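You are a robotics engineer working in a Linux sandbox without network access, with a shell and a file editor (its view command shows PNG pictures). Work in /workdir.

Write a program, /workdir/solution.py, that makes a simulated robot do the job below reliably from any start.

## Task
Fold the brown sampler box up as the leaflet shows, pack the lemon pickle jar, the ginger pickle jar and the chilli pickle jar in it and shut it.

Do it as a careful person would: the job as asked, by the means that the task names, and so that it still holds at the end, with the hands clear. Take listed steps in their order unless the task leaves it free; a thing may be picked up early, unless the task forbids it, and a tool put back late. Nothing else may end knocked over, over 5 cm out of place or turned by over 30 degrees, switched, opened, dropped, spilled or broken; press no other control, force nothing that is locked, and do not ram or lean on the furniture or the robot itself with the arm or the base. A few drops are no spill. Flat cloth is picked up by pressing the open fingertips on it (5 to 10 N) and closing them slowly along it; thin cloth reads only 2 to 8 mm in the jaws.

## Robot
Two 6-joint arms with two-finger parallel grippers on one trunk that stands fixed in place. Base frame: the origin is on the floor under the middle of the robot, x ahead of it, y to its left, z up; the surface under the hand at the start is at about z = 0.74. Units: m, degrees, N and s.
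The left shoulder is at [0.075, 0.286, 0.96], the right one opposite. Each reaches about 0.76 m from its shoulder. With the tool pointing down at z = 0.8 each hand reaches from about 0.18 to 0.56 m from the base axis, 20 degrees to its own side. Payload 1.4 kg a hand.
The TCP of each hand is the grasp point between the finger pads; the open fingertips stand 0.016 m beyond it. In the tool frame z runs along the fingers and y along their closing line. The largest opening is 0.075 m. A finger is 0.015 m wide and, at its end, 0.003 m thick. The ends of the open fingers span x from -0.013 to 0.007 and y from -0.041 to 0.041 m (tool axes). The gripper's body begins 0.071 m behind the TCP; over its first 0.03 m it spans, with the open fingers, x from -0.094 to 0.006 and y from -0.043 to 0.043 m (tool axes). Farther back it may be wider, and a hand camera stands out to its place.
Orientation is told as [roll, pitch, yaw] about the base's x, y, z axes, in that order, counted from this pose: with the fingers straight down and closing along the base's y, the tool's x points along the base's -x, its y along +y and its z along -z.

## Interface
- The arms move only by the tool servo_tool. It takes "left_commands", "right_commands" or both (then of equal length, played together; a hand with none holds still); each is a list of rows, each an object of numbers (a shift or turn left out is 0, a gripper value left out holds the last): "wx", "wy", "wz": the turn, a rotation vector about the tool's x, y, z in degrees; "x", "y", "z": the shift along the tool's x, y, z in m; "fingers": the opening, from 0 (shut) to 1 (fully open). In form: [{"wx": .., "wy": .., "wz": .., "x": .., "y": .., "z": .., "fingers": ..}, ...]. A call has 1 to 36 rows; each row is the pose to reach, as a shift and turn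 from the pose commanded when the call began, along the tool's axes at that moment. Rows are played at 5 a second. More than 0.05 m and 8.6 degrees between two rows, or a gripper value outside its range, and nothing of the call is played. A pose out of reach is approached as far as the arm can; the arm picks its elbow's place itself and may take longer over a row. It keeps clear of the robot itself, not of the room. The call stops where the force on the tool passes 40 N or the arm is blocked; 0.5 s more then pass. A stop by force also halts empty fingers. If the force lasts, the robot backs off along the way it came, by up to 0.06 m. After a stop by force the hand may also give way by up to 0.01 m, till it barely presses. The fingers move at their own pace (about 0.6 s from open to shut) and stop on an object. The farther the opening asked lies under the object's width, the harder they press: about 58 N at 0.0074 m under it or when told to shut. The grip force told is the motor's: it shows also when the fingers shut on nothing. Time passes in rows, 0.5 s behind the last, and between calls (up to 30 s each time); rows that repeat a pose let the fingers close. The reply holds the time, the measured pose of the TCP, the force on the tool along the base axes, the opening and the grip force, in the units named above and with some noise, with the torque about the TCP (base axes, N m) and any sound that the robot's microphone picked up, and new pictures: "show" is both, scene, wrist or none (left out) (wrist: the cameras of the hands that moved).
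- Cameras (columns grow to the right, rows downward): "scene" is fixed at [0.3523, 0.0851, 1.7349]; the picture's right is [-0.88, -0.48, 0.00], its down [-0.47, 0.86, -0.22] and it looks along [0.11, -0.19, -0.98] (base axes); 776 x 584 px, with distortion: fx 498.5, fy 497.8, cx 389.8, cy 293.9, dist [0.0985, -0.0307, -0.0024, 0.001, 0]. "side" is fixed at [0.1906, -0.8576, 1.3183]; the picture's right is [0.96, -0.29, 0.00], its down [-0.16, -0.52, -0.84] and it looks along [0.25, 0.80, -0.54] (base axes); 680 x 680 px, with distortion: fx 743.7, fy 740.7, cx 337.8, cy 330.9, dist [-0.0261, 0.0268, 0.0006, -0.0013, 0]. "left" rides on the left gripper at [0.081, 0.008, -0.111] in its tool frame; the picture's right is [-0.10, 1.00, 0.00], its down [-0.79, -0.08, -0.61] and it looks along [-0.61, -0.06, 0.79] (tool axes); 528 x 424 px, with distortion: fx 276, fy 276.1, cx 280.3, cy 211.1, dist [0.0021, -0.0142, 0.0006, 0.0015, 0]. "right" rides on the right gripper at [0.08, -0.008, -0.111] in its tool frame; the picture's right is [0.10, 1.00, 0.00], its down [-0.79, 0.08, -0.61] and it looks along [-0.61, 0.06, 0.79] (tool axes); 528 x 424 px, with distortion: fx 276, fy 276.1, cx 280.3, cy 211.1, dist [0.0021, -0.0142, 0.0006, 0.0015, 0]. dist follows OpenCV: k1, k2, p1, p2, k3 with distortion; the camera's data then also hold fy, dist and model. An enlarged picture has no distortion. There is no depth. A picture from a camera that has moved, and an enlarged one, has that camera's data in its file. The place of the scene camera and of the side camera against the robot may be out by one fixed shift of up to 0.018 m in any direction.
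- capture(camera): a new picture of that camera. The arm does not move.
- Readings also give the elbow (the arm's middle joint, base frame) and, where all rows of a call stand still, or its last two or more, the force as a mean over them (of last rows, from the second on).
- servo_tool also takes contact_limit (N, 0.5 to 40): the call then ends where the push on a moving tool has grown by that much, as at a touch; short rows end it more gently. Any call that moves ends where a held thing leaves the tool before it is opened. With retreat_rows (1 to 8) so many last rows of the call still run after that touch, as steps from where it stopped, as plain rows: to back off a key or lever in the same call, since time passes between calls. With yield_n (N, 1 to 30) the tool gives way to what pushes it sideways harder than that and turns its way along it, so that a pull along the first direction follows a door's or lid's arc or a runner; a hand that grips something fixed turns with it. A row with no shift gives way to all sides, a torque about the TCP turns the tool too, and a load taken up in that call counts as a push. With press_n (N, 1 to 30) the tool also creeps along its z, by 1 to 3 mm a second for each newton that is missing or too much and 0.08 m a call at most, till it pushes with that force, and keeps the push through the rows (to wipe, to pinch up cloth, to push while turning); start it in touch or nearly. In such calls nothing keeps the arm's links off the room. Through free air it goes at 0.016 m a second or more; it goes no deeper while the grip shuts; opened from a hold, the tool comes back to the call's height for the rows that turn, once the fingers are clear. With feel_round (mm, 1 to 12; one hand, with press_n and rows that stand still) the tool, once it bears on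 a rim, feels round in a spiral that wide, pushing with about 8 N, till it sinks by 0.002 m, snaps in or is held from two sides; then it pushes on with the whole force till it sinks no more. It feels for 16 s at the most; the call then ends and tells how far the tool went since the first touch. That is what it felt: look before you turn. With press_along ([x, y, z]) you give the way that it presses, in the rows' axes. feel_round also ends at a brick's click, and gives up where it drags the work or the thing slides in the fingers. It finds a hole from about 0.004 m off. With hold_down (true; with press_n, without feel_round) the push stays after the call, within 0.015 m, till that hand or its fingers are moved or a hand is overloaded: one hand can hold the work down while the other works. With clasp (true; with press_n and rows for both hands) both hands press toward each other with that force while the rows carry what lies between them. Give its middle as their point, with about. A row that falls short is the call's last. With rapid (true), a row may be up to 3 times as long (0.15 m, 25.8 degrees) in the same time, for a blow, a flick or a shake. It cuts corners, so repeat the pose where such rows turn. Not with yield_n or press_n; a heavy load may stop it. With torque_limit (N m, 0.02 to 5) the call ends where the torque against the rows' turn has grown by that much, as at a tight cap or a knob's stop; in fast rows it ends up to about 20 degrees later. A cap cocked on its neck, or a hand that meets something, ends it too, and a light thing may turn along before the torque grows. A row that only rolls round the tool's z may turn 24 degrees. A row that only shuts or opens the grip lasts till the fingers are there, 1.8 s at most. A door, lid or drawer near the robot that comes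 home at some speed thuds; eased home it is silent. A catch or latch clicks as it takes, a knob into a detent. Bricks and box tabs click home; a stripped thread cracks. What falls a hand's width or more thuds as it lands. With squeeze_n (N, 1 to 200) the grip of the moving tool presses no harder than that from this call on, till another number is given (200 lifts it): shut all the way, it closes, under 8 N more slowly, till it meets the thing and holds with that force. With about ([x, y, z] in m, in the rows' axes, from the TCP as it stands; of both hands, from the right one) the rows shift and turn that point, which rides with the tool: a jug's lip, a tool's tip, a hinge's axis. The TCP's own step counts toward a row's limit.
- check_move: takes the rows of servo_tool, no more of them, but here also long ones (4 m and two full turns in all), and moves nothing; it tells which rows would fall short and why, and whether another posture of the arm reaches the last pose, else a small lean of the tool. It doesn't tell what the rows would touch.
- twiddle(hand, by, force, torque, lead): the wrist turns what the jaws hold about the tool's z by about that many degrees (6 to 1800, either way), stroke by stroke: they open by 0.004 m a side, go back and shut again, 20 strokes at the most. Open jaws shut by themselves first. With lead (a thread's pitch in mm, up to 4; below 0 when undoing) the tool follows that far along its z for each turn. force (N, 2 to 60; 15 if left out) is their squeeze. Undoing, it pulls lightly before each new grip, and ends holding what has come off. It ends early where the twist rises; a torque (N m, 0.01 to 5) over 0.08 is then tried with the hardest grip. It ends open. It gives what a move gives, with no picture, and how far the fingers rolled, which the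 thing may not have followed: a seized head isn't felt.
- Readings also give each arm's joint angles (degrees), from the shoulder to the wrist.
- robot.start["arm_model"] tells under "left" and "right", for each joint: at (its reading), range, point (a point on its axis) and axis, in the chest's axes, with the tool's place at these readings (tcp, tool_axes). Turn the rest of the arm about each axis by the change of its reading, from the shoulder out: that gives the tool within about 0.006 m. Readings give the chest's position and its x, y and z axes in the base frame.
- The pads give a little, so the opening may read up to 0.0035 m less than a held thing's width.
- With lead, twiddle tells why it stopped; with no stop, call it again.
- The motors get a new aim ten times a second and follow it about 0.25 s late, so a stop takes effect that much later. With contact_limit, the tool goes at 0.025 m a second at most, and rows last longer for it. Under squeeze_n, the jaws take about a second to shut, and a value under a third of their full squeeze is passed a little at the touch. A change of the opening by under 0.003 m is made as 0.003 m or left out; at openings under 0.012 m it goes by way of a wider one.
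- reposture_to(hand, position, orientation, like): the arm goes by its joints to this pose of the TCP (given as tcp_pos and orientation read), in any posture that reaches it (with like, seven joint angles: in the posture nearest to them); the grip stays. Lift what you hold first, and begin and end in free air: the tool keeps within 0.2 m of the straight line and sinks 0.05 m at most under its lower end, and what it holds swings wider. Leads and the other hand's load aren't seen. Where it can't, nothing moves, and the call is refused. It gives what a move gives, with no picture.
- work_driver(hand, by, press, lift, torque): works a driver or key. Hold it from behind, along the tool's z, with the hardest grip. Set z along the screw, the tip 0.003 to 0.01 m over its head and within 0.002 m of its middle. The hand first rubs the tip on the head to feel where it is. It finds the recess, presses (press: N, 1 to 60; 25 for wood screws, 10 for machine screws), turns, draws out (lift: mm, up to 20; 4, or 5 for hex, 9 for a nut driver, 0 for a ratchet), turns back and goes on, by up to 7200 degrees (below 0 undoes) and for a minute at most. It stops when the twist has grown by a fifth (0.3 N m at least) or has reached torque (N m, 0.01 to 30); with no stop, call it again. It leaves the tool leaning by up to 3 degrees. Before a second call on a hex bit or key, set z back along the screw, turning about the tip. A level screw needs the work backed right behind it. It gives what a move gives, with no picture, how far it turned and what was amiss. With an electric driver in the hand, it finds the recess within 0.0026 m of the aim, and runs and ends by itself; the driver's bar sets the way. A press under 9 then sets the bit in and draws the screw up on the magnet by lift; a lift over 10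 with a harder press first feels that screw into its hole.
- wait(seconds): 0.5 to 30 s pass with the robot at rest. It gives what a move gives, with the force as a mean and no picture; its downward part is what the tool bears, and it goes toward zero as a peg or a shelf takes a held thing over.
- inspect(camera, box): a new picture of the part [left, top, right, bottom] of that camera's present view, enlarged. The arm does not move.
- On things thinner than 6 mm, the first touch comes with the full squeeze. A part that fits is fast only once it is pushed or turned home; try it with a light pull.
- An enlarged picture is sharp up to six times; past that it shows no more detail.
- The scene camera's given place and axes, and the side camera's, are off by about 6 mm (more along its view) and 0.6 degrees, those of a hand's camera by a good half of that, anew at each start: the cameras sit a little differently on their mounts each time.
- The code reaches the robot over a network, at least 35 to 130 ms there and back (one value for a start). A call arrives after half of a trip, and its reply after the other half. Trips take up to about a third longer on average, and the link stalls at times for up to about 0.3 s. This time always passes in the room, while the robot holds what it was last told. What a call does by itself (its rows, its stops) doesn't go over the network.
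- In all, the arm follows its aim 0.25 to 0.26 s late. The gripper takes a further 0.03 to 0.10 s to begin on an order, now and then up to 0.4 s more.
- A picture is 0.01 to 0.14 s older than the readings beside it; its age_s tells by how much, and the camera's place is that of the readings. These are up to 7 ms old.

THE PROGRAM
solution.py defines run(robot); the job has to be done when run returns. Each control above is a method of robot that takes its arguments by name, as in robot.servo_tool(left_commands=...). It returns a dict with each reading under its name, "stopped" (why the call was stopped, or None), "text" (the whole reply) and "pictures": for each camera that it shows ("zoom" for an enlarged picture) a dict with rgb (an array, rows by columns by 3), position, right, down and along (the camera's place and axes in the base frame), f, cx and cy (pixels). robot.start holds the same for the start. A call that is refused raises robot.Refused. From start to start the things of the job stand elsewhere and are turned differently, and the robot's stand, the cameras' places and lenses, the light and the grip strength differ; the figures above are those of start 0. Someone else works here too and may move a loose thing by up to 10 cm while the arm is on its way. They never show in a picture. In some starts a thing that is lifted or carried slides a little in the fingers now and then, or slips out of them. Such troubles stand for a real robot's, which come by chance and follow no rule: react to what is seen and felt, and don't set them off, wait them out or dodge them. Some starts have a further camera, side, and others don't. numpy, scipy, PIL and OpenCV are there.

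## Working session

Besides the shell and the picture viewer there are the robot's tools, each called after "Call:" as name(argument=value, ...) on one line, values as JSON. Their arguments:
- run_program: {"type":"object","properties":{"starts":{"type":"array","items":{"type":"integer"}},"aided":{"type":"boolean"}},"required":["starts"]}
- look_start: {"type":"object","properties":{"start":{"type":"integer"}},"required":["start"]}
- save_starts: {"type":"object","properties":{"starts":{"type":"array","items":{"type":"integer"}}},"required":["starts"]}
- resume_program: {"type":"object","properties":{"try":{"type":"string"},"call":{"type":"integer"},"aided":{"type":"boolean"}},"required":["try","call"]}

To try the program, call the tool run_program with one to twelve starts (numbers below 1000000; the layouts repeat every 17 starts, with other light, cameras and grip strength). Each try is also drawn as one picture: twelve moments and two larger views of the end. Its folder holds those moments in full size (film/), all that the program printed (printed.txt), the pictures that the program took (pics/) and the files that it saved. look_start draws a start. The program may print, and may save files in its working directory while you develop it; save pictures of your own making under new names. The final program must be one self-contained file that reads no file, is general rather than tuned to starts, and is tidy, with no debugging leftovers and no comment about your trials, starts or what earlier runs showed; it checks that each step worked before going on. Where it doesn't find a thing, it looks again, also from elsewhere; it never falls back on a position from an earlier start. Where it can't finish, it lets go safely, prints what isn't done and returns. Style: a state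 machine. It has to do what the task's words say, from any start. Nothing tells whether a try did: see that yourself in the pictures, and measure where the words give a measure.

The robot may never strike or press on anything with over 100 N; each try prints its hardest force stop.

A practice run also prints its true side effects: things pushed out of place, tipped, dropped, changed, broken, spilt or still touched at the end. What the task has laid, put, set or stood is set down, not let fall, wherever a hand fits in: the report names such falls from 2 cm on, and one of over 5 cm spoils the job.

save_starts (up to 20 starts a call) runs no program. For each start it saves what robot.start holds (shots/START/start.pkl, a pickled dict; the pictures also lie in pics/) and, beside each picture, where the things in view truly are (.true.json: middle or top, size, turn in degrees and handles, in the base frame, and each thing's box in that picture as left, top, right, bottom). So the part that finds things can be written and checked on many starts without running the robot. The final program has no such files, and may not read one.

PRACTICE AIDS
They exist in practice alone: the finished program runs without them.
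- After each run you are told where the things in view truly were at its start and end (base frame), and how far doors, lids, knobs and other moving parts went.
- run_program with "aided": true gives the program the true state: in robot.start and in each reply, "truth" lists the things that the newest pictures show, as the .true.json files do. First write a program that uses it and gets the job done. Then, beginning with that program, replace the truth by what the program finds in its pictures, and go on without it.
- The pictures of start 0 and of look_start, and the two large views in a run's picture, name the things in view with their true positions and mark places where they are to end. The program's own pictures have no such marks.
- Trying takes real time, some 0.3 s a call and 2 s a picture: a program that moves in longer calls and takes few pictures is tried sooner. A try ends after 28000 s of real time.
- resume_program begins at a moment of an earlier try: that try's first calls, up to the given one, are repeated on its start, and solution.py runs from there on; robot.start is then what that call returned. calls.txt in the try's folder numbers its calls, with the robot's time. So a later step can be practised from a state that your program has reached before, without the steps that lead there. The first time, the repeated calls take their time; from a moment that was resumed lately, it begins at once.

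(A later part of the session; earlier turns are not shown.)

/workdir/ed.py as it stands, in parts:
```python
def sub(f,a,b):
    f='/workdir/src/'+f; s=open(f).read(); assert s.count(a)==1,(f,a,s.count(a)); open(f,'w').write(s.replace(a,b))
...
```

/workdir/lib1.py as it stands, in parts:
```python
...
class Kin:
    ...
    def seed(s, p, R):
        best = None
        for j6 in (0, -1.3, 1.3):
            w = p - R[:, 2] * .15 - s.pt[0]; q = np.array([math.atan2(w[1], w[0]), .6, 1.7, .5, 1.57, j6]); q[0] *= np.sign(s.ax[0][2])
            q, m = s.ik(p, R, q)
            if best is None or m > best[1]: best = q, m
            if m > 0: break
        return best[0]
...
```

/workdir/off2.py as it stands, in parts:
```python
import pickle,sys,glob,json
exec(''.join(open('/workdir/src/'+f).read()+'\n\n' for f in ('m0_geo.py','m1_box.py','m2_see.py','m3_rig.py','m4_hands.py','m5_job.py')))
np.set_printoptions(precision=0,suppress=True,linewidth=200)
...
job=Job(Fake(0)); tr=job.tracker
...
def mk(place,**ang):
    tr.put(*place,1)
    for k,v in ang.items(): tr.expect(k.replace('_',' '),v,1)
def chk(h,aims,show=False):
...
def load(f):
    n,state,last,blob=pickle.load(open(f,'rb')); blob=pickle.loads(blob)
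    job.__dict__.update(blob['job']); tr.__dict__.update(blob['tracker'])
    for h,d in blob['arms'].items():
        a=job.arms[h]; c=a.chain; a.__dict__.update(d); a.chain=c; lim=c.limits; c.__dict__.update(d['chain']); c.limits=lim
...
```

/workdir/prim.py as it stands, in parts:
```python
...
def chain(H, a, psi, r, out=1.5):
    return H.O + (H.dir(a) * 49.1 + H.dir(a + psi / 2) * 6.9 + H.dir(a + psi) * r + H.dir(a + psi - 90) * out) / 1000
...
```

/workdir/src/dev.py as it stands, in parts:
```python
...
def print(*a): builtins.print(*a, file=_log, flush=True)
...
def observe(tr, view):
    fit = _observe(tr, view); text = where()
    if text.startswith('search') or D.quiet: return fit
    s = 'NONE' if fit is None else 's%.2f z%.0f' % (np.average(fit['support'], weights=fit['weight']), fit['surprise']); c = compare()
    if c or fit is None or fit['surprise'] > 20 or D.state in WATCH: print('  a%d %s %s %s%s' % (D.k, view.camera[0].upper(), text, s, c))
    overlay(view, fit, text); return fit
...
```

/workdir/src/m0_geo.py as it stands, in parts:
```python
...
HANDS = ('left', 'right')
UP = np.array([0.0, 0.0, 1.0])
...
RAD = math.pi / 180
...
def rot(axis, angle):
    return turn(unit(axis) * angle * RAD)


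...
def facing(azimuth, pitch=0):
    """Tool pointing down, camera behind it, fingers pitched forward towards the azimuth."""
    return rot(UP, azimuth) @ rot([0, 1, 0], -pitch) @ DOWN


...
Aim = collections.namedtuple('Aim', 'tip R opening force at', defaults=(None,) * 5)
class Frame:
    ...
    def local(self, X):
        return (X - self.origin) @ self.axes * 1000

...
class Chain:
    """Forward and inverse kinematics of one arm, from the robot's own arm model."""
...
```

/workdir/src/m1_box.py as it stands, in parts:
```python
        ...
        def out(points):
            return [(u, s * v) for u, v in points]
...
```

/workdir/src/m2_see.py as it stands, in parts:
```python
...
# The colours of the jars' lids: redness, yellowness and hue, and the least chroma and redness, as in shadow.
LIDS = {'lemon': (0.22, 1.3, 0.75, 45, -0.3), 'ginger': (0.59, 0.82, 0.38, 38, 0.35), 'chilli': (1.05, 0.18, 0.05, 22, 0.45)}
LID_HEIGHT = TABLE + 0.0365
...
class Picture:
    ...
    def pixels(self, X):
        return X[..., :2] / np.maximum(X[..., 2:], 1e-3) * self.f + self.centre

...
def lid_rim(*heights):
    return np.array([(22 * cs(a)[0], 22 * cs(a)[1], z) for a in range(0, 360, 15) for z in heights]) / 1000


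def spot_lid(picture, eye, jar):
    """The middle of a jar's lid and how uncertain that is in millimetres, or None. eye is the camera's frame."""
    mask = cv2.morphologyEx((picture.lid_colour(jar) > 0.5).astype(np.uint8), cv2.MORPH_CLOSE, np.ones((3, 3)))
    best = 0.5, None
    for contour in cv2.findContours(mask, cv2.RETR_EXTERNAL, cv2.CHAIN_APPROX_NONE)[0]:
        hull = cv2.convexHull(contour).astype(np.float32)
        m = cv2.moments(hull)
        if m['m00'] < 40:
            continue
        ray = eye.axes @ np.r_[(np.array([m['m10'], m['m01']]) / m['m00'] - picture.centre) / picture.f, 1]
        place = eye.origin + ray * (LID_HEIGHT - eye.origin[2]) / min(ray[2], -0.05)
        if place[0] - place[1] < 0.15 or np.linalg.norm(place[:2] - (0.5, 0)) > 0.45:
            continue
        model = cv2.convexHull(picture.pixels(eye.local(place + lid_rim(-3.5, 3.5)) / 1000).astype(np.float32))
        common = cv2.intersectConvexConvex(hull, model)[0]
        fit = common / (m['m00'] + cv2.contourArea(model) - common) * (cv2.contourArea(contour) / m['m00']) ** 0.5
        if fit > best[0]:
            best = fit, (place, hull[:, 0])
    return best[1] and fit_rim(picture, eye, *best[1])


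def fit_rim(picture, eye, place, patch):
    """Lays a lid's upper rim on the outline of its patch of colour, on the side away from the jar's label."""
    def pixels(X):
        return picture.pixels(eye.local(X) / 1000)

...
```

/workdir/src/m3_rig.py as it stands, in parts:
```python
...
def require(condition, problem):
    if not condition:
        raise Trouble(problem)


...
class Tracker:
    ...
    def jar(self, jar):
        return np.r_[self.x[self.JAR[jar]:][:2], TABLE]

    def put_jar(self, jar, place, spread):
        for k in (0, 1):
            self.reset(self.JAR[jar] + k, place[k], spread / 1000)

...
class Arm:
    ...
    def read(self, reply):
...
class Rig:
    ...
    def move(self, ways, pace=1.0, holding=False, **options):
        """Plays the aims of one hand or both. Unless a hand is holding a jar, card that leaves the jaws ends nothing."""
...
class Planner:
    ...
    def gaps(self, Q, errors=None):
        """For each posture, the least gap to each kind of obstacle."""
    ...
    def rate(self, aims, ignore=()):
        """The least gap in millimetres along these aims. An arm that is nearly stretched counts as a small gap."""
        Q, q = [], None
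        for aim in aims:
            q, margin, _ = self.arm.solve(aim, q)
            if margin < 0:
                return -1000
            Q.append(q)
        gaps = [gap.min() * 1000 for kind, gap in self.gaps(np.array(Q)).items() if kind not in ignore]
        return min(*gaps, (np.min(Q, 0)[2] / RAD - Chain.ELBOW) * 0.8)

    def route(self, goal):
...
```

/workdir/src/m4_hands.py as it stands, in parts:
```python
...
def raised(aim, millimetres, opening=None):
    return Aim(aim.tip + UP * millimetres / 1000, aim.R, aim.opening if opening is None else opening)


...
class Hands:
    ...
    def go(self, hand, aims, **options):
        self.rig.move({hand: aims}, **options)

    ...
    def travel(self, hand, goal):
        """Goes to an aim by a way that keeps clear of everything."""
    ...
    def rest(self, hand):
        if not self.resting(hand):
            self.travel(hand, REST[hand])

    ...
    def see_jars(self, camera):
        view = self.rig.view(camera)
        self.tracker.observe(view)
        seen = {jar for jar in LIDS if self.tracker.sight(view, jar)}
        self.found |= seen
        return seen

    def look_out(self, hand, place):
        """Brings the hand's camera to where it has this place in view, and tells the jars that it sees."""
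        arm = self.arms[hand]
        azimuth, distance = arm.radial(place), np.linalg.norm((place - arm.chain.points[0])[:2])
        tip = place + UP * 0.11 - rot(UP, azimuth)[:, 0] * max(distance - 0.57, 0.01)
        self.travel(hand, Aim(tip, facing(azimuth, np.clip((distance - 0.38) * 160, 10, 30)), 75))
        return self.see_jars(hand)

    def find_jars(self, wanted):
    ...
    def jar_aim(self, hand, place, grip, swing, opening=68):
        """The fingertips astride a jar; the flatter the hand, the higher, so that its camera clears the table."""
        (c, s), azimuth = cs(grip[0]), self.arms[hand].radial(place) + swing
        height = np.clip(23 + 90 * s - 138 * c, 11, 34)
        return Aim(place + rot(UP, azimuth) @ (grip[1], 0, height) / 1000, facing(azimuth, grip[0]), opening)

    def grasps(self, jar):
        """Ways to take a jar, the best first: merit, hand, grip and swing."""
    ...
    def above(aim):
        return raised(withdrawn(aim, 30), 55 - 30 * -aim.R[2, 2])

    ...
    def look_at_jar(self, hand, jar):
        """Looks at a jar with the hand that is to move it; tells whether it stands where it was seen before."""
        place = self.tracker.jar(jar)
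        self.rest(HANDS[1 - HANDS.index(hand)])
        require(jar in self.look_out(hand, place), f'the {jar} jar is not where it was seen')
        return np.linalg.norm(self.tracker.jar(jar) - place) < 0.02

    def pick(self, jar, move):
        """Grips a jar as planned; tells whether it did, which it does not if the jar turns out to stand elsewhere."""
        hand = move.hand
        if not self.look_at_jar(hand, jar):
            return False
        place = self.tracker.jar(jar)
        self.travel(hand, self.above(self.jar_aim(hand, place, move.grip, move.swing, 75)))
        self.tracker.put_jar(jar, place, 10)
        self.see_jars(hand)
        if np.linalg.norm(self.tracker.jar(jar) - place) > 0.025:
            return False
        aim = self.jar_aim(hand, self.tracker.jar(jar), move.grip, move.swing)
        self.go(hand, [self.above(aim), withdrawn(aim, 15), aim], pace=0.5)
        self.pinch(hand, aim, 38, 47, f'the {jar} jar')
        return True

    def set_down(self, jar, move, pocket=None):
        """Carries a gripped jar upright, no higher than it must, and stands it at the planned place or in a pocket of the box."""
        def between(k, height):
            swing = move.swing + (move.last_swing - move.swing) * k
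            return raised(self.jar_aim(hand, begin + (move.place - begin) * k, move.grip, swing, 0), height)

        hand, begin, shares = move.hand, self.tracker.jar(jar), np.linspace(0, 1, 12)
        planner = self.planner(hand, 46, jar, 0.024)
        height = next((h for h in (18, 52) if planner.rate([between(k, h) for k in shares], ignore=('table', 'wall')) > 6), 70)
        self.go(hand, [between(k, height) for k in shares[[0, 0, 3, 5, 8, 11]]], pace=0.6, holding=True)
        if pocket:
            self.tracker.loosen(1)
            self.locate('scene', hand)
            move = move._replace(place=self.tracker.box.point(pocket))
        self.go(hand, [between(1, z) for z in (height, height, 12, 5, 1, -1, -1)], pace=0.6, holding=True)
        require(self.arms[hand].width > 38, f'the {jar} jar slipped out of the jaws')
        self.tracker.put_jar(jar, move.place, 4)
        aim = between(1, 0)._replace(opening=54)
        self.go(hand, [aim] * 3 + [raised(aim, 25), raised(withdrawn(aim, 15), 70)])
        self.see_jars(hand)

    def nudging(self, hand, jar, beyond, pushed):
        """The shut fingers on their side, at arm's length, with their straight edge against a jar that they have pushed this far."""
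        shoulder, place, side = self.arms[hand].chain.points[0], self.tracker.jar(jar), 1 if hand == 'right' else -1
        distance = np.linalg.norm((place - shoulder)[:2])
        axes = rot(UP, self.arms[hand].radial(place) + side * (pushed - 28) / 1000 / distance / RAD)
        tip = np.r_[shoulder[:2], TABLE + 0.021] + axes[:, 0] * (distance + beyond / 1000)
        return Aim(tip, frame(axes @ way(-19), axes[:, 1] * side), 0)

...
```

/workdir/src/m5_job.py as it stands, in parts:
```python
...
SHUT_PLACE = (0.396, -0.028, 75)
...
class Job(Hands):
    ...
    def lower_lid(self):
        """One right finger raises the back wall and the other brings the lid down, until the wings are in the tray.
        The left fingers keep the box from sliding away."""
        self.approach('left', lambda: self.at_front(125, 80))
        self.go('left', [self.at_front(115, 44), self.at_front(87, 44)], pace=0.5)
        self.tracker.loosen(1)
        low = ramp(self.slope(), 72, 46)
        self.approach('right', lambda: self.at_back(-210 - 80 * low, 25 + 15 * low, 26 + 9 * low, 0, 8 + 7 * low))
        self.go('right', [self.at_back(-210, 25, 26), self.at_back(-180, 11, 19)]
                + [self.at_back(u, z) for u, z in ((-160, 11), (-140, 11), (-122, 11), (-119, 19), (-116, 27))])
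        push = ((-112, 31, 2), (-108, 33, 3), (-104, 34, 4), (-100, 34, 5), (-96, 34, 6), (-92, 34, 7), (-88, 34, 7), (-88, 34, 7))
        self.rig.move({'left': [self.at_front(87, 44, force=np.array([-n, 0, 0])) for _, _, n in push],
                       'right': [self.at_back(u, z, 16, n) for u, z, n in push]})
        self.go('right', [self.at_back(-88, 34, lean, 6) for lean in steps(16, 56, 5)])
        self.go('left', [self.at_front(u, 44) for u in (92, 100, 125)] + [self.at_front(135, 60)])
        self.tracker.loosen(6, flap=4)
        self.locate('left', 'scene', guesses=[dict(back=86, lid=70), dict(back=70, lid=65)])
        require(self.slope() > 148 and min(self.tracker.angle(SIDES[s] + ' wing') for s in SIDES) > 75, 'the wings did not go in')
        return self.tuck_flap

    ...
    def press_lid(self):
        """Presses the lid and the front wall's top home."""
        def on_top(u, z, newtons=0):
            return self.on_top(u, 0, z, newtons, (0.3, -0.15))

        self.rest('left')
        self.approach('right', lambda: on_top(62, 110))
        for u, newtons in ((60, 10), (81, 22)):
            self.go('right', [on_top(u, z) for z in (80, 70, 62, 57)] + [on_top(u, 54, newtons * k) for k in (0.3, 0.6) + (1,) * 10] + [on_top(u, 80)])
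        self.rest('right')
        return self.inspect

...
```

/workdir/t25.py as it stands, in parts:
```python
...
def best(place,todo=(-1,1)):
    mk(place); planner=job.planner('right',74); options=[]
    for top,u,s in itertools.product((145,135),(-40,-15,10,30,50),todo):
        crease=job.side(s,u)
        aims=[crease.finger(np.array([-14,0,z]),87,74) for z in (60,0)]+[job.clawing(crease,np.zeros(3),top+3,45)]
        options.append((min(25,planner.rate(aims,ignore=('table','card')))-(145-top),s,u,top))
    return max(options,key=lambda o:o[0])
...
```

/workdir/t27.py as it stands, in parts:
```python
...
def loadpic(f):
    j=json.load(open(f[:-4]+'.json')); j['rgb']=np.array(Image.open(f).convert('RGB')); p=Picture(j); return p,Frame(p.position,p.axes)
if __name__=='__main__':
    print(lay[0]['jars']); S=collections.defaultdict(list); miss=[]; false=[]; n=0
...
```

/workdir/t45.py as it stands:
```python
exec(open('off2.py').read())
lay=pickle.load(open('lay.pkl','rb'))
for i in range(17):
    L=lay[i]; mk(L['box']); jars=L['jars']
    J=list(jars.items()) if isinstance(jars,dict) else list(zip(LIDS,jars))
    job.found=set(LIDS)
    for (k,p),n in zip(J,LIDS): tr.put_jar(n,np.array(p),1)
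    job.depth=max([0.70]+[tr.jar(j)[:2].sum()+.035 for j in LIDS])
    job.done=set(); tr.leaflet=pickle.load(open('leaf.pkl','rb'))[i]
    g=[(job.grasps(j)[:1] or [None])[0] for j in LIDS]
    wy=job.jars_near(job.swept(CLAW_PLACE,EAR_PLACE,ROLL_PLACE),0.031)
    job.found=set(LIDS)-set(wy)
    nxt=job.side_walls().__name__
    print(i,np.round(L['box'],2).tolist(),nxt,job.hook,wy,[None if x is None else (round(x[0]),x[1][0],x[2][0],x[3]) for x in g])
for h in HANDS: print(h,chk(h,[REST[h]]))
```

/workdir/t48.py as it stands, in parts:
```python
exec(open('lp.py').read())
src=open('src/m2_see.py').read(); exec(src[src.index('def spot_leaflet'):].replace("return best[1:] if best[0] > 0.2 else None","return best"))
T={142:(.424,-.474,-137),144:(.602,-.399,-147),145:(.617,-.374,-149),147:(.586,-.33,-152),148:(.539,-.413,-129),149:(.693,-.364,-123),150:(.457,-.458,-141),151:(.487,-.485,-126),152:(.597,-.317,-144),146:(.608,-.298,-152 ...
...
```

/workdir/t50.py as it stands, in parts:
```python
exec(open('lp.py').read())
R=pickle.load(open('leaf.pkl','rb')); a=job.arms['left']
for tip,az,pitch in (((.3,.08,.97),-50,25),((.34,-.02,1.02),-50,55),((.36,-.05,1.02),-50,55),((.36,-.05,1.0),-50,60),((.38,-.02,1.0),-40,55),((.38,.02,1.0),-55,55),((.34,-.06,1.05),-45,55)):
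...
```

```bash
cd /workdir && cat > t53.py <<'E'
from t27 import *
import sys, multiprocessing as mp
F=[f for f in glob.glob('runs/11[34]_*/pics/*.png') if 'side' not in f]
import random; random.seed(0); random.shuffle(F); F=F[:500]+['runs/114_start147/pics/364_left.png','runs/114_start147/pics/366_left.png']
def one(f):
    p,eye=loadpic(f); out=[]
    for k,(le,gi) in enumerate(((45,38),(30,28))):
        LIDS['lemon']=(0.22,1.3,.75,le,-.3); LIDS['ginger']=(0.59,.82,.38,gi,.35)
        out.append([spot_lid(p,eye,j) for j in ('lemon','ginger')])
    return f,out
if __name__=='__main__':
    R=mp.Pool(8).map(one,F); T=[]
    for f,(a,b) in R:
        for j,x,y in zip(('lemon','ginger'),a,b):
            if (x is None)!=(y is None) or (x is not None and np.linalg.norm(x[0]-y[0])>.002):
                p,eye=loadpic(f); r=y or x; X=eye.local(r[0])/1000; uv=p.pixels(X); h=40/X[2]*p.f/1000; k=65/h
                im=cv2.warpAffine(p.rgb[:,:,::-1],np.array([[k,0,65-k*uv[0]],[0,k,65-k*uv[1]]]),(130,130),flags=cv2.INTER_CUBIC)
                for rr,c in ((x,(0,0,255)),(y,(0,255,0))):
                    if rr:
                        for w in (p.pixels(eye.local(rr[0]+lid_rim(3))/1000)-uv)*k+65: cv2.circle(im,tuple(w.round().astype(int).tolist()),1,c,-1)
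                cv2.putText(im,'%s %s %s'%(j[0],x and round(x[1],1),y and round(y[1],1)),(0,12),0,.4,(255,255,255)); T.append(im)
    print(len(T), sum(x is not None for f,(a,b) in R for x in a)); T=T[-48:]; T+=[T[0]*0]*(-len(T)%12); cv2.imwrite('v/a.png',np.vstack([np.hstack(T[i:i+12]) for i in range(0,len(T),12)]))
E
nproc; time python3 t53.py
```

```text
2
31 513
real	0m51.013s
user	1m28.371s
sys	0m10.371s
```

View /workdir/v/a.png

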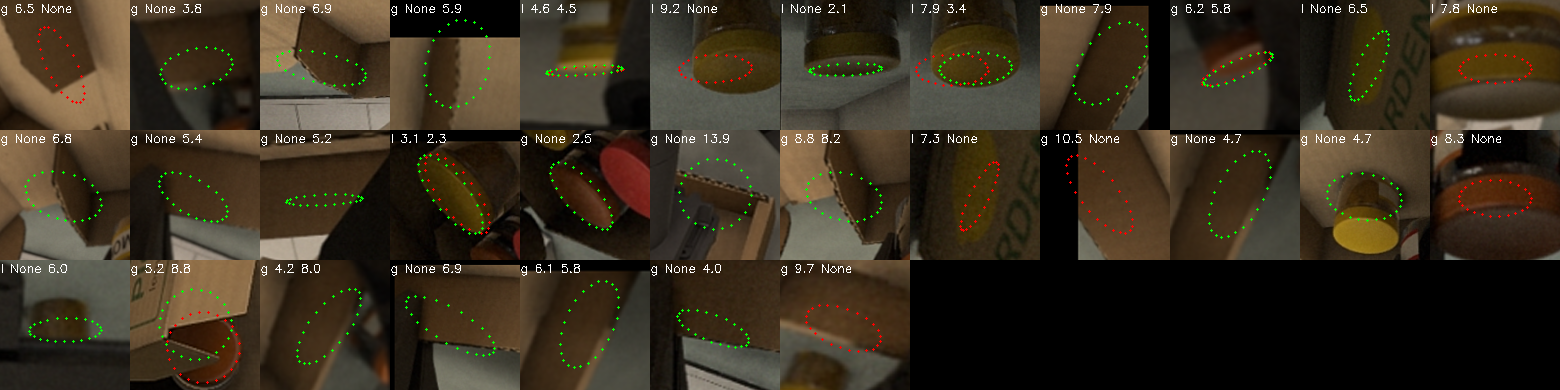

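```bash
cd /workdir && for f in runs/1{09,10,11,13}_start*/log.txt; do grep -H -E "lower_lid:[0-9]+ .*\[bac|tuck_flap:[0-9]+ .*\[bac|inspect:[0-9]+ " $f | sed 's/runs.//; s/.log.txt//' | cut -c1-230; done; grep -h "press_lid" runs/113_start{142,146,149,144}/trace.txt | cut -c1-120
```

```text
109_start120:  a152 LS lower_lid:1920 0:23.2/0.86 [bac 86] [lid 68] bac=86+0 lid=69-1 fla=66+1 NBea=90-2 box(409 -29 74 t0) err(-4 7 -0.0)
109_start120:  a154 LS tuck_flap:1939 0:24.1/0.93 [bac 86] [lid 90] [fla 90] lid=92-2 fla=88+3 FBea=90+2
109_start120:  a157 LS inspect:1963 0:29.6/0.92 [bac 86] [lid 93] [fla 88] top=89-12 inn=91+11 lid=94-1 fla=85+3
109_start123:  a123 LS lower_lid:1920 0:18.8/0.88 [bac 86] [lid 66] bac=85+1 lid=69-2 fla=65+1 box(397 -15 77 t0) err(6 -5 -0.5)
109_start123:  a125 LS tuck_flap:1939 0:33.2/0.85 [bac 91] [lid 89] [fla 90] bac=87+4 lid=93-3 fla=87+3
109_start123:  a128 LS inspect:1963 0:36.3/0.85 [bac 84] [lid 95] [fla 87] lid=94+1
109_start124:  a134 LS lower_lid:1920 0:20.7/0.83 [bac 86] [lid 70] bac=86+0 lid=70+0 fla=66-0 Nwi=90+1 box(412 -22 76 t0) err(-12 -0 -0.7)
109_start124:  a136 LS tuck_flap:1939 0:29.2/0.76 [bac 87] [lid 92] [fla 90] lid=93-1 fla=87+3
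109_start124:  a139 LS inspect:1963 0:19.2/0.72 [bac 86] [lid 92] [fla 90] top=78-2 inn=102+1
109_start126:  a122 LS lower_lid:1920 0:17.0/0.86 [bac 86] [lid 69] bac=85+1 lid=69-1 fla=66-0 NBea=90-2 box(402 -18 77 t0) err(-4 -5 -0.5)
109_start126:  a124 LS tuck_flap:1939 0:26.0/0.83 [bac 89] [lid 92] [fla 88] bac=88+1 lid=93-1 fla=87+1 FBea=89-8 NBea=90-5
109_start126:  a127 LS inspect:1963 0:18.3/0.87 [bac 88] [lid 95] [fla 87]
113_start142:  a123 LS lower_lid:1993 0:17.0/0.85 [bac 77] [lid 78] bac=85-7 lid=70+7 box(391 -19 76 t0) err(15 5 -0.6)
113_start142:  a125 LS tuck_flap:2012 0:28.7/0.71 [bac 56] [lid 57] [fla 69] bac=56-0 lid=57+0 fla=47+22 box(393 -25 74 t0) err(14 1 -0.8)
113_start142:  a134 LS lower_lid:1993 0:18.9/0.70 [bac 89] [lid 66] bac=87+3 lid=69-3 fla=47+7 box(398 -16 74 t0) err(14 0 -0.8)
113_start142:  a136 LS tuck_flap:2012 0:36.5/0.93 [bac 87] [lid 93] [fla 88] bac=88-1 lid=94-1 fla=86+2
113_start142:  a139 LS inspect:2036 0:40.4/0.92 [bac 86] [lid 95] [fla 87] top=87-10 inn=93+9 fla=84+4 Nwa=90-3
113_start144:  a119 LS lower_lid:1993 0:24.4/0.85 [bac 86] [lid 71] bac=86+0 lid=71+0 fla=66+1 FBea=90-4 NBea=90-3 Nwi=95+1 box(388 -19 79 t0) err(4 -3 -1.1)
113_start144:  a121 LS tuck_flap:2012 0:36.9/0.89 [bac 87] [lid 92] [fla 88] lid=93-1 fla=86+2
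113_start144:  a124 LS inspect:2036 0:38.2/0.89 [bac 86] [lid 93] [fla 87] top=90-13 inn=90+11
113_start145:  a123 LS lower_lid:1993 0:24.1/0.85 [bac 88] [lid 68] bac=86+2 lid=69-0 fla=66-3 box(405 -27 76 t0) err(-6 2 -0.4)
113_start145:  a125 LS tuck_flap:2012 0:36.4/0.76 [bac 90] [lid 88] [fla 88] lid=93-5 fla=87+1
113_start145:  a128 LS inspect:2036 0:36.7/0.78 [bac 90] [lid 89] [fla 90] top=87-10 inn=92+10 fla=84+5
113_start146:  a118 LS lower_lid:1993 0:23.2/0.82 [bac 89] [lid 67] bac=85+4 lid=71-3 box(387 -20 80 t0) err(5 -1 -0.2)
113_start146:  a120 LS tuck_flap:2012 0:31.6/0.76 [bac 88] [lid 92] [fla 87] bac=88+0 lid=94-1 fla=86+1 Nwi=93+1
113_start146:  a123 LS inspect:2036 0:36.3/0.78 [bac 88] [lid 92] [fla 87]
113_start148:  a132 LS lower_lid:1993 0:20.1/0.87 [bac 85] [lid 70] bac=86-1 lid=68+1 box(395 -27 75 t0)
113_start148:  a134 LS tuck_flap:2012 0:39.5/0.83 [bac 87] [lid 89] [fla 90] lid=93-4 fla=87+4 NBea=89+2
113_start148:  a137 LS inspect:2036 0:27.6/0.86 [bac 86] [lid 89] [fla 91] top=93-16 inn=87+15 fla=85+6
113_start149:  a125 LS lower_lid:1993 0:22.7/0.82 [bac 87] [lid 68] bac=87+0 lid=69-1 box(407 -22 75 t0)
113_start149:  a127 LS tuck_flap:2012 0:33.8/0.85 [bac 90] [lid 91] [fla 88] lid=93-2 fla=87+1 Nwi=94-2
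113_start149:  a130 LS inspect:2036 0:38.1/0.86 [bac 85] [lid 95] [fla 87]
361 press_lid:2029 r tip[60.  1. 79.] F[-0. -0. -2.] |2| w0.0 g38
362 press_lid:2029 r tip[80.  0. 79.] F[ 7. -5. -1.] |9| w0.0 g38
316 press_lid:2029 r tip[59.  1. 78.] F[-4.  2. -1.] |5| w0.0 g42
317 press_lid:2029 r tip[79. -0. 79.] F[-0.  1. -2.] |2| w0.0 g42
328 press_lid:2029 r tip[61.  0. 79.] F[ 4. -2. -1.] |4| w0.0 g42
329 press_lid:2029 r tip[82. -0. 78.] F[-5.  3. -1.] |6| w0.0 g42
317 press_lid:2029 r tip[59.  1. 79.] F[ 1.  0. -0.] |1| w0.0 g39
318 press_lid:2029 r tip[81.  1. 81.] F[ 7. -3. -0.] |7| w0.0 g37
```

```bash
cd /workdir && cat > e.py <<'E'
exec(open('/workdir/ed.py').read())
sub('m2_see.py',"'lemon': (0.22, 1.3, 0.75, 45, -0.3), 'ginger': (0.59, 0.82, 0.38, 38, 0.35)","'lemon': (0.22, 1.3, 0.75, 30, -0.3), 'ginger': (0.59, 0.82, 0.38, 35, 0.35)")
sub('m2_see.py',"""    return best[1] and fit_rim(picture, eye, *best[1])
""","""    if best[1] is None:
        return None
    place, doubt = fit_rim(picture, eye, *best[1])
    return place, doubt + 12 * max(0.72 - best[0], 0)
""")
sub('m3_rig.py',"""        gaps = [gap.min() * 1000 for kind, gap in self.gaps(np.array(Q)).items() if kind not in ignore]
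        return min(*gaps, (np.min(Q, 0)[2] / RAD - Chain.ELBOW) * 0.8)
""","""        gaps = dict(self.gaps(np.array(Q)), elbow=(np.array(Q)[:, 2] / RAD - Chain.ELBOW) * 0.0008)
        return min(gap.min() * 1000 for kind, gap in gaps.items() if kind not in ignore)
""")
between('m4_hands.py',"        tip = place + UP * 0.11 - rot(UP, azimuth)","        return self.see_jars(hand)","""        low = Aim(place - rot(UP, azimuth)[:, 0] * max(distance - 0.57, 0.01), facing(azimuth, np.clip((distance - 0.38) * 160, 10, 30)), 75)
        planner = self.planner(hand, 75)
        self.travel(hand, max((raised(low, z) for z in (110, 150, 190, 230)), key=lambda aim: min(planner.rate([aim], ignore=('arm', 'elbow')), 18)))
""")
between('m4_hands.py',"        self.travel(hand, self.above(self.jar_aim(hand, place, move.grip, move.swing, 75)))","        aim = self.jar_aim(hand, self.tracker.jar(jar)","""        above = self.above(self.jar_aim(hand, place, move.grip, move.swing, 75))
        self.travel(hand, above)
        self.tracker.put_jar(jar, place, 10)
        if jar not in self.see_jars(hand) and self.look_at_jar(hand, jar):
            self.travel(hand, above)
        if np.linalg.norm(self.tracker.jar(jar) - place) > 0.02:
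            return False
""")
between('m4_hands.py',"        hand, begin, shares = move.hand","        if pocket:","""        hand, begin, shares = move.hand, self.tracker.jar(jar), np.linspace(0, 1, 15)
        planner, aims, height = self.planner(hand, 46, jar, 0.024), [], 15
        for k, then in zip(shares, shares[1:]):
            height = next((h for h in (15, 54) if h >= height and planner.rate([between(then, h)], ignore=('table', 'wall', 'elbow')) > 11), 68)
            aims += [between(k, height)]
        self.go(hand, aims + [between(1, height)], pace=0.5, holding=True)
""")
sub('m4_hands.py',"""        require(jar in self.look_out(hand, place), f'the {jar} jar is not where it was seen')
        return np""","""        if jar not in self.look_out(hand, place):
            self.rest(hand)
            self.find_jars([jar])
            return False
        return np""")
sub('m5_job.py',"guesses=[dict(back=86, lid=70), dict(back=70, lid=65)])","spread=2, guesses=[dict(back=back, lid=lid) for back, lid in ((86, 69), (72, 65), (58, 58))])")
sub('m5_job.py',"for u, newtons in ((60, 10), (81, 22)):","for u, newtons in ((60, 10), (82, 24), (79, 24)):")
E
python3 e.py; time python3 t45.py; cat mc.py | head -40
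```

```text
0 [0.34, -0.12, 58.0] claw_wall [-1, 0, 145] ['lemon'] [(12, 'r', 22, 0), (10, 'r', 30, 0), (13, 'l', 30, 0)]
1 [0.38, -0.11, 41.0] claw_wall [-1, 0, 145] ['lemon', 'ginger', 'chilli'] [(15, 'l', 22, 0), (13, 'l', 30, 0), (12, 'l', 22, -25)]
2 [0.34, -0.08, 68.0] claw_wall [-1, 0, 145] ['lemon', 'chilli'] [(15, 'l', 22, 0), (13, 'l', 30, 0), (10, 'r', 30, 0)]
3 [0.43, -0.12, 70.0] claw_wall [-1, -50, 145] [] [(-14, 'l', 59, 0), (13, 'l', 30, 0), (13, 'l', 30, 0)]
4 [0.34, -0.21, 55.0] claw_wall [-1, 0, 145] ['ginger', 'chilli'] [(13, 'l', 30, 0), (15, 'l', 22, 0), (13, 'l', 30, 0)]
5 [0.31, -0.09, 46.0] claw_wall [-1, 0, 145] [] [(15, 'l', 22, 0), (13, 'l', 30, 0), (-3, 'r', 59, 0)]
6 [0.31, -0.19, 51.0] claw_wall [-1, 0, 145] ['ginger', 'chilli'] [(2, 'l', 55, 25), (15, 'l', 22, 0), (12, 'r', 22, 0)]
7 [0.4, -0.06, 16.0] claw_wall [-1, -25, 145] ['lemon', 'ginger', 'chilli'] [(11, 'l', 38, 0), (15, 'l', 22, 0), (13, 'l', 30, 0)]
8 [0.32, -0.12, 52.0] claw_wall [-1, 0, 145] ['lemon'] [(15, 'l', 22, 0), (6, 'l', 45, 25), (8, 'r', 38, 0)]
9 [0.34, -0.14, 71.0] claw_wall [-1, 0, 145] ['ginger'] [(15, 'l', 22, 0), (11, 'l', 38, 0), (13, 'l', 30, 0)]
10 [0.44, 0.02, 50.0] claw_wall [-1, -50, 145] [] [(13, 'l', 30, 0), (8, 'l', 45, 0), None]
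11 [0.41, -0.08, 50.0] claw_wall [-1, -25, 145] ['lemon'] [(10, 'l', 22, 0), (15, 'l', 22, 0), (13, 'l', 30, 0)]
12 [0.33, -0.13, 35.0] claw_wall [-1, 0, 145] ['ginger', 'chilli'] [(4, 'l', 50, 0), (15, 'l', 22, 0), (15, 'l', 22, 0)]
13 [0.5, -0.16, 65.0] pull_blank [-1, 0, 145] ['lemon', 'ginger'] [(10, 'l', 22, 0), (15, 'l', 22, 0), (-8, 'r', 50, 0)]
14 [0.38, -0.14, 30.0] claw_wall [-1, 0, 145] ['chilli'] [(5, 'l', 45, 0), (5, 'r', 38, 0), (14, 'l', 22, 0)]
15 [0.34, -0.19, 51.0] claw_wall [-1, 0, 145] ['lemon', 'ginger', 'chilli'] [(15, 'l', 22, 0), (10, 'r', 30, 0), (15, 'l', 22, 0)]
16 [0.34, -0.04, 52.0] claw_wall [-1, 0, 145] ['lemon'] [(10, 'l', 22, 0), (15, 'l', 22, 0), (11, 'l', 38, 0)]
left (15, {'table': 210, 'wall': 141, 'jar': 316, 'leaflet': 585, 'chest': 128, 'head': 100, 'card': 38, 'arm': 494}, array([  7.,  -4., 111.,  72.,  90.,   7.]))
right (15, {'table': 210, 'wall': 655, 'jar': 598, 'leaflet': 99, 'chest': 128, 'head': 116, 'card': 38, 'arm': 494}, array([-25.,   2., 106.,  72.,  90., -25.]))
# records the aims of each step in the box frame, and rates places by Monte Carlo over arm errors
exec(open('/workdir/off2.py').read())
import inspect as _i
def require(c,p): pass
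REC=[]
def move(s,ways,*a,**k):
    st=_i.stack(0); fr=[f for f in st if hasattr(Job,f.function) and not hasattr(Hands,f.function)][0]
    for h,aims in ways.items():
        a=job.arms[h]; A=[]; w=a.width
        for x in aims:
            if x.opening is not None: w=max(x.opening,2)
            if x.tip is not None: A.append(x._replace(opening=w))
        a.grip=30; a.width=w
        if not A: continue
        if not any(f.function=='rest' for f in st): REC.append((fr.function,h,A))
        park(h,A[-1]._replace(opening=None))
    s.heard='click'
Rig.move=move; Rig.wait=lambda s,t:None
Hands.travel=lambda s,h,goal: s.go(h,[goal])
Hands.locate=lambda s,*a,**k:None; Hands.carry=lambda s,*a,**k:None; Hands.measure=lambda s,c,a,*k:(tr.expect(c,a[0],1),a[0])[1]
def record(f,place,pinching=(),**ang):
    tr.x[20:80]=0
    for n in NAMES[1:]: tr.expect(n,0,1)
    mk(place,**ang); job.done=set(); job.pinching=set(pinching); REC.clear()
    for h in HANDS: park(h)
    f(); return place,[(n,h,A[::max(1,len(A)//6)]+A[-1:]) for n,h,A in REC]
def rate(rec,place,n=12,jit=(6,6,1.5),hands=HANDS,verbose=False):
    p0,R=rec; rng=np.random.default_rng(1); out=collections.defaultdict(list); A0=lying(*p0); G=collections.defaultdict(lambda:99); worst={}
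    for i in range(n):
        tr.x[26:80]=rng.normal(size=54)*.8*(i>0); tr.x[47:53]=tr.x[74:80]=0; pl=np.add(place,rng.normal(size=3)*jit*(.001,.001,1)*(i>0)); B=lying(*pl); T=B.axes@A0.axes.T; m=collections.defaultdict(lambda:99)
        for name,h,A in R:
            if h not in hands: continue
            arm=job.arms[h]; q=None; Q=[]
            for a in A:
                a=Aim(B.point(A0.local(a.tip)),T@a.R,a.opening,None if a.force is None else T@a.force,None if a.at is None else B.point(A0.local(a.at)))
                q2,mg,(t,RR)=arm.solve(a,q); mg=max(-15,mg); q=q2 if mg>-15 else None; Q.append(q2); k=name[:9]+h[0]
                if mg<m[k]: m[k]=mg
                if i==0 and mg<worst.get(k,(99,))[0]: worst[k]=mg,np.degrees(q2)
                if i==0: G['body']=min(G['body'],body(a))
            if i==0:
real	0m22.972s
user	0m23.136s
sys	0m0.117s
```

```bash
cd /workdir && cat > t54.py <<'E'
exec(open('off2.py').read())
lay=pickle.load(open('lay.pkl','rb'))
for i,jar in ((10,'chilli'),(3,'lemon'),(5,'chilli'),(13,'chilli')):
    L=lay[i]; mk(SHUT_PLACE,far_wall=90,near_wall=90,front=90,top=77,inner=102,back=30,lid=40); jars=L['jars']
    J=list(jars.items()) if isinstance(jars,dict) else list(zip(LIDS,jars))
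    job.found=set(LIDS)
    for (k,p),n in zip(J,LIDS): tr.put_jar(n,np.array(p),1)
    job.depth=max([0.70]+[tr.jar(j)[:2].sum()+.035 for j in LIDS])
    job.done=set(); tr.leaflet=pickle.load(open('leaf.pkl','rb'))[i]
    print(i,[np.round(tr.jar(j)[:2],3).tolist() for j in LIDS],job.grasps(jar)[:2])
    for g in job.grasps(jar)[:1]:
        aim=job.jar_aim(g[1],tr.jar(jar),g[2],g[3]); print('  ',chk(g[1],[job.above(aim),aim]))
    ways=[]
    for hand, beyond, far in itertools.product(HANDS, range(14, -9, -2), (60, 40)):
        room = job.planner(hand, 0, jar).rate([job.nudging(hand, jar, beyond, pushed) for pushed in (-18, 20, far)], ignore=('table', 'arm'))
        if room > 0: ways.append((round(min(room, 15) / 2 + beyond + far / 10,1), hand, beyond, far,round(room)))
    print('  ',sorted(ways)[::-1][:3])
E
python3 t54.py; tail -25 mc.py
```

```text
10 [[0.639, 0.212], [0.679, 0.127], [0.747, -0.003]] []
   []
3 [[0.723, 0.001], [0.615, 0.078], [0.593, 0.179]] [(np.float64(-13.673976092725162), 'left', (59, 3), 0)]
   (1, {'table': 3, 'wall': 67, 'jar': -1, 'leaflet': 150, 'chest': 127, 'head': 204, 'card': 33, 'arm': 428}, array([24., 87., 26.,  9., 90., -0.]))
   []
5 [[0.474, 0.193], [0.609, 0.067], [0.706, 0.008]] [(np.float64(-3.545502282579477), 'left', (59, 3), 0), (np.float64(-5.180000754038986), 'left', (59, 7), 0)]
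   (22, {'table': 3, 'wall': 33, 'jar': 9, 'leaflet': 123, 'chest': 147, 'head': 195, 'card': 22, 'arm': 429}, array([24., 76., 47., -2., 90., -0.]))
   []
13 [[0.582, 0.055], [0.44, 0.176], [0.687, -0.004]] [(1.0, 'right', (55, 8), 0), (-1.200000000000001, 'right', (59, 7), 0)]
   (20, {'table': 3, 'wall': 49, 'jar': 9, 'leaflet': 76, 'chest': 145, 'head': 194, 'card': 18, 'arm': 282}, array([25., 77., 45.,  3., 90., -0.]))
   []
    mk(place,**ang); job.done=set(); job.pinching=set(pinching); REC.clear()
    for h in HANDS: park(h)
    f(); return place,[(n,h,A[::max(1,len(A)//6)]+A[-1:]) for n,h,A in REC]
def rate(rec,place,n=12,jit=(6,6,1.5),hands=HANDS,verbose=False):
    p0,R=rec; rng=np.random.default_rng(1); out=collections.defaultdict(list); A0=lying(*p0); G=collections.defaultdict(lambda:99); worst={}
    for i in range(n):
        tr.x[26:80]=rng.normal(size=54)*.8*(i>0); tr.x[47:53]=tr.x[74:80]=0; pl=np.add(place,rng.normal(size=3)*jit*(.001,.001,1)*(i>0)); B=lying(*pl); T=B.axes@A0.axes.T; m=collections.defaultdict(lambda:99)
        for name,h,A in R:
            if h not in hands: continue
            arm=job.arms[h]; q=None; Q=[]
            for a in A:
                a=Aim(B.point(A0.local(a.tip)),T@a.R,a.opening,None if a.force is None else T@a.force,None if a.at is None else B.point(A0.local(a.at)))
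                q2,mg,(t,RR)=arm.solve(a,q); mg=max(-15,mg); q=q2 if mg>-15 else None; Q.append(q2); k=name[:9]+h[0]
                if mg<m[k]: m[k]=mg
                if i==0 and mg<worst.get(k,(99,))[0]: worst[k]=mg,np.degrees(q2)
                if i==0: G['body']=min(G['body'],body(a))
            if i==0:
                C,r=arm.balls(np.array(Q),max(a.opening for a in A)); x,y,z=C.transpose(2,0,1)
                G['wall']=min(G['wall'],(((.77-x-y)*.71-r).min()*1000)); G['leaf']=min(G['leaf'],(np.maximum((0.71+z-TABLE-x+y)*.58,(x+y-.6)*.71)-r).min()*1000)
        for k,v in m.items(): out[k].append(v)
    print(place,' '.join('%s %.0f/%.0f'%(k,v[0],np.sort(v)[1]) for k,v in out.items() if np.sort(v)[1]<8 or verbose),'|',' '.join('%s%.0f'%kv for kv in G.items() if kv[1]<25))
    if verbose: [print('   ',k,v) for k,v in worst.items() if np.sort(out[k])[1]<8]
WALLS=dict(near_wall=76,far_wall=76); EARS=dict(WALLS,near_back_ear=92,far_back_ear=92,near_front_ear=80,far_front_ear=80)
TRAY=dict(EARS,near_wall=90,far_wall=90,near_front_ear=90,far_front_ear=90,front=90,top=80,inner=100)
exec(sys.argv[1])
```

```bash
cd /workdir && grep -n "ELBOW" src/*.py; grep -n "nudge" runs/113_start146/trace.txt | head; grep -n -i "nudge\|stopped\|TROUBLE" runs/113_start14[689]/log.txt | cut -c1-250 | head -20; cat > t55.py <<'E'
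exec(open('off2.py').read())
lay=pickle.load(open('lay.pkl','rb'))
for h in HANDS: job.arms[h].chain.limits[2,0]=3*RAD
for i,jar in ((10,'chilli'),(3,'lemon')):
    L=lay[i]; mk(SHUT_PLACE,far_wall=90,near_wall=90,front=90,top=77,inner=102,back=30,lid=40); jars=L['jars']
    J=list(jars.items()) if isinstance(jars,dict) else list(zip(LIDS,jars))
    job.found=set(LIDS)
    for (k,p),n in zip(J,LIDS): tr.put_jar(n,np.array(p),1)
    job.depth=max([0.70]+[tr.jar(j)[:2].sum()+.035 for j in LIDS])
    job.found=set(LIDS)-{jar}; tr.leaflet=pickle.load(open('leaf.pkl','rb'))[i]
    for hand in HANDS:
      for beyond in (12,4,-4,-10,-16):
        print(i,hand,beyond,chk(hand,[job.nudging(hand, jar, beyond, pushed) for pushed in (-18, 20, 40)]))
E
python3 t55.py; sed -n 95,184p src/m0_geo.py
```

```text
src/dev.py:104:            if not hasattr(arm, 'joints'): arm.read(robot.start); arm.stopped = True; arm.chain.limits = arm.chain.limits + np.array([1, -1]) * RAD; arm.chain.limits[2, 0] = Chain.ELBOW * RAD
src/m0_geo.py:130:    ELBOW = 25
src/m0_geo.py:135:        self.limits[2, 0] = self.ELBOW * RAD
src/m3_rig.py:412:        gaps = dict(self.gaps(np.array(Q)), elbow=(np.array(Q)[:, 2] / RAD - Chain.ELBOW) * 0.0008)
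162:276 travel<nudge_jar:1423 l tip[ 153. -356.   69.] F[-1. -8. -2.] |8| w0.0 g42
163:277 nudge_jar<shift_jar:1430 l tip[  92. -345.   62.] F[-1.  4. -1.] |4| w0.0 g41
runs/113_start148/log.txt:13:   ! claw_wall:1575 stopped in row 5 (right hand): the held thing left the tool
runs/113_start148/log.txt:14:   ! claw_wall:1575 stopped in row 6 (right hand): the held thing left the tool
runs/113_start148/log.txt:39:TROUBLE a pose is out of reach [('back_ears', 1613), ('hold_down', 1209), ('approach', 1191), ('travel', 1106), ('go', 1090)]
10 left 12 (18, {'table': 5, 'wall': 52, 'jar': -17, 'leaflet': 88, 'chest': 113, 'head': 228, 'card': 30, 'arm': 427}, array([ 19.,  99.,  22., -12.,  86.,  89.]))
10 left 4 (24, {'table': 5, 'wall': 55, 'jar': -22, 'leaflet': 93, 'chest': 123, 'head': 231, 'card': 28, 'arm': 426}, array([ 20.,  93.,  35., -19.,  86.,  89.]))
10 left -4 (28, {'table': 5, 'wall': 59, 'jar': -22, 'leaflet': 99, 'chest': 129, 'head': 231, 'card': 27, 'arm': 424}, array([ 16.,  89.,  43., -23.,  86.,  89.]))
10 left -10 (28, {'table': 5, 'wall': 61, 'jar': -22, 'leaflet': 103, 'chest': 133, 'head': 231, 'card': 27, 'arm': 423}, array([ 16.,  87.,  48., -26.,  86.,  89.]))
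10 left -16 (28, {'table': 5, 'wall': 64, 'jar': -22, 'leaflet': 107, 'chest': 136, 'head': 231, 'card': 27, 'arm': 423}, array([ 16.,  85.,  52., -28.,  86.,  89.]))
10 right 12 (21, {'table': 5, 'wall': 133, 'jar': 80, 'leaflet': 0, 'chest': 118, 'head': 231, 'card': -49, 'arm': 340}, array([ 20.,  96.,  27., -15.,  86.,  89.]))
10 right 4 (26, {'table': 5, 'wall': 141, 'jar': 87, 'leaflet': 1, 'chest': 126, 'head': 232, 'card': -47, 'arm': 337}, array([ 16.,  91.,  38., -20.,  86.,  89.]))
10 right -4 (28, {'table': 5, 'wall': 148, 'jar': 95, 'leaflet': 2, 'chest': 131, 'head': 232, 'card': -38, 'arm': 334}, array([ 18.,  88.,  45., -24.,  86.,  89.]))
10 right -10 (28, {'table': 5, 'wall': 154, 'jar': 100, 'leaflet': 2, 'chest': 135, 'head': 232, 'card': -37, 'arm': 331}, array([ 15.,  86.,  50., -27.,  86.,  89.]))
10 right -16 (28, {'table': 5, 'wall': 159, 'jar': 106, 'leaflet': 3, 'chest': 138, 'head': 232, 'card': -37, 'arm': 329}, array([ 15.,  84.,  54., -29.,  86.,  89.]))
3 left 12 (28, {'table': 5, 'wall': 9, 'jar': -11, 'leaflet': 147, 'chest': 133, 'head': 230, 'card': 24, 'arm': 418}, array([ 16.,  86.,  49., -26.,  86.,  89.]))
3 left 4 (28, {'table': 5, 'wall': 13, 'jar': -15, 'leaflet': 153, 'chest': 137, 'head': 229, 'card': 25, 'arm': 417}, array([ 16.,  84.,  54., -29.,  86.,  89.]))
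3 left -4 (28, {'table': 5, 'wall': 16, 'jar': -23, 'leaflet': 159, 'chest': 141, 'head': 228, 'card': 19, 'arm': 416}, array([ 19.,  82.,  59., -32.,  86.,  89.]))
3 left -10 (29, {'table': 5, 'wall': 18, 'jar': -24, 'leaflet': 164, 'chest': 144, 'head': 228, 'card': 14, 'arm': 416}, array([ 19.,  81.,  62., -34.,  86.,  88.]))
3 left -16 (29, {'table': 5, 'wall': 21, 'jar': -24, 'leaflet': 169, 'chest': 147, 'head': 227, 'card': 9, 'arm': 415}, array([ 19.,  79.,  65., -35.,  86.,  88.]))
3 right 12 (28, {'table': 5, 'wall': 91, 'jar': 22, 'leaflet': 76, 'chest': 132, 'head': 229, 'card': -33, 'arm': 323}, array([ 16.,  87.,  48., -26.,  86.,  89.]))
3 right 4 (28, {'table': 5, 'wall': 99, 'jar': 29, 'leaflet': 78, 'chest': 137, 'head': 229, 'card': -32, 'arm': 321}, array([ 16.,  84.,  54., -29.,  86.,  89.]))
3 right -4 (28, {'table': 5, 'wall': 106, 'jar': 36, 'leaflet': 80, 'chest': 141, 'head': 228, 'card': -31, 'arm': 318}, array([ 19.,  82.,  58., -32.,  86.,  89.]))
3 right -10 (29, {'table': 5, 'wall': 112, 'jar': 41, 'leaflet': 82, 'chest': 144, 'head': 227, 'card': -31, 'arm': 316}, array([ 19.,  81.,  62., -33.,  86.,  88.]))
3 right -16 (29, {'table': 5, 'wall': 118, 'jar': 46, 'leaflet': 84, 'chest': 146, 'head': 227, 'card': -30, 'arm': 315}, array([ 19.,  79.,  65., -35.,  86.,  88.]))
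    def crease(self, point, outward, camera):
        return Crease(self.point(point), self.axes @ np.array([outward, camera, UP], float).T)


def way(angle):
    """Direction of a panel that is folded up by this angle, in the axes of its crease."""
    c, s = cs(angle)
    return np.array([c, 0, s])


class Crease(Frame):
    """Axes at a crease: outward, along it towards the hand's camera, and towards the inside face."""

    def jaws(self, tip, angle, opening, pitch=0, force=None, at=None):
        """The jaws parallel to a panel at this angle, pitched over towards the camera."""
        c, s = cs(pitch)
        return self.aim(tip, -way(angle) * c - ALONG * s, ALONG, opening, force, at)

    def astride(self, angle, opening, radius, pitch=0, force=None):
        return self.jaws(way(angle) * radius, angle, opening, pitch, force)

    def finger(self, tip, angle, gap, opening=None, pitch=0, force=None):
        """The same, told by the tip of the finger on the inside (gap > 0) or on the outside (gap < 0)."""
        opening = abs(gap) if opening is None else opening
        return self.jaws(tip + way(angle - 90) * gap / 2, angle, opening, pitch, force, tip)


def lying(x, y, heading):
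    """The frame of the box when it lies at this place."""
    return Frame([x, y, TABLE], rot(UP, heading))


class Chain:
    """Forward and inverse kinematics of one arm, from the robot's own arm model."""
    JOINTS = [0, 1, 3, 4, 5, 6]
    ELBOW = 25

    def __init__(self, model, chest):
        self.zero = np.array(model['at'])[self.JOINTS] * RAD
        self.limits = (np.array(model['range'])[self.JOINTS] + (1, -1)) * RAD
        self.limits[2, 0] = self.ELBOW * RAD
        self.points = np.array(model['point'])[self.JOINTS] + chest
        self.axes = unit(np.array(model['axis'])[self.JOINTS])
        self.skews = np.array([skew(axis) for axis in self.axes])
        u, _, v = np.linalg.svd(np.array(model['tool_axes']).T)
        self.tool = u @ v
        self.tip = np.array(model['tcp']) + chest + self.tool[:, 2] * TIP

    def forward(self, q):
        """Fingertips, tool axes and each joint's point and axis; q may be a stack of postures."""
        d = (q - self.zero)[..., None, None]
        turns = np.eye(3) + np.sin(d) * self.skews + (1 - np.cos(d)) * (self.skews @ self.skews)
        R, t, points, axes = np.eye(3) + 0 * d[..., 0, :, :], 0, [], []
        for i in range(6):
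            points.append(R @ self.points[i] + t)
            axes.append(R @ self.axes[i])
            R = R @ turns[..., i, :, :]
            t = points[-1] - R @ self.points[i]
        return R @ self.tip + t, R @ self.tool, np.stack(points, -2), np.stack(axes, -2)

    def jacobian(self, q):
        tip, R, points, axes = self.forward(q)
        return tip, R, np.vstack([np.cross(axes, tip - points).T, axes.T])

    def inverse(self, tip, R, q=None):
        """The joint angles that come nearest to a pose, in its place before its turn, and their margin:
        the least distance to a limit in degrees or, below zero, the miss in units of 2 mm and 5 degrees."""
        if q is None:
            azimuth, found = bearing(tip - R[:, 2] * 0.17 - self.points[0]) * RAD * np.sign(self.axes[0][2]), []
            for roll in (0, -1.3, 1.3):
                found.append(self.inverse(tip, R, [azimuth, 0.6, 1.7, 0.5, 1.57, roll]))
                if found[-1][1] > -1:
                    break
            return max(found, key=lambda solution: solution[1])
        low, high = self.limits.T
        q = np.clip(q, low, high)
        for per_radian in (100, 1 / (5 * RAD)):
            weights = np.repeat([500, per_radian], 3)
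            for _ in range(15):
                reached, axes, J = self.jacobian(q)
                error, J = np.r_[tip - reached, rotvec(R @ axes.T)] * weights, J * weights[:, None]
                if np.linalg.norm(error) < 0.05:
                    return q, np.minimum(q - low, high - q).min() / RAD
                for _ in range(3):
                    dq = np.linalg.solve(J.T @ J + 10 * np.eye(6), J.T @ error)
                    J[:, (q <= low) & (dq < 0) | (q >= high) & (dq > 0)] = 0
                if np.abs(dq).max() < 1e-4:
                    break
                q = np.clip(q + dq * min(1, 0.4 / np.abs(dq).max()), low, high)
        return q, -np.linalg.norm(error)
```

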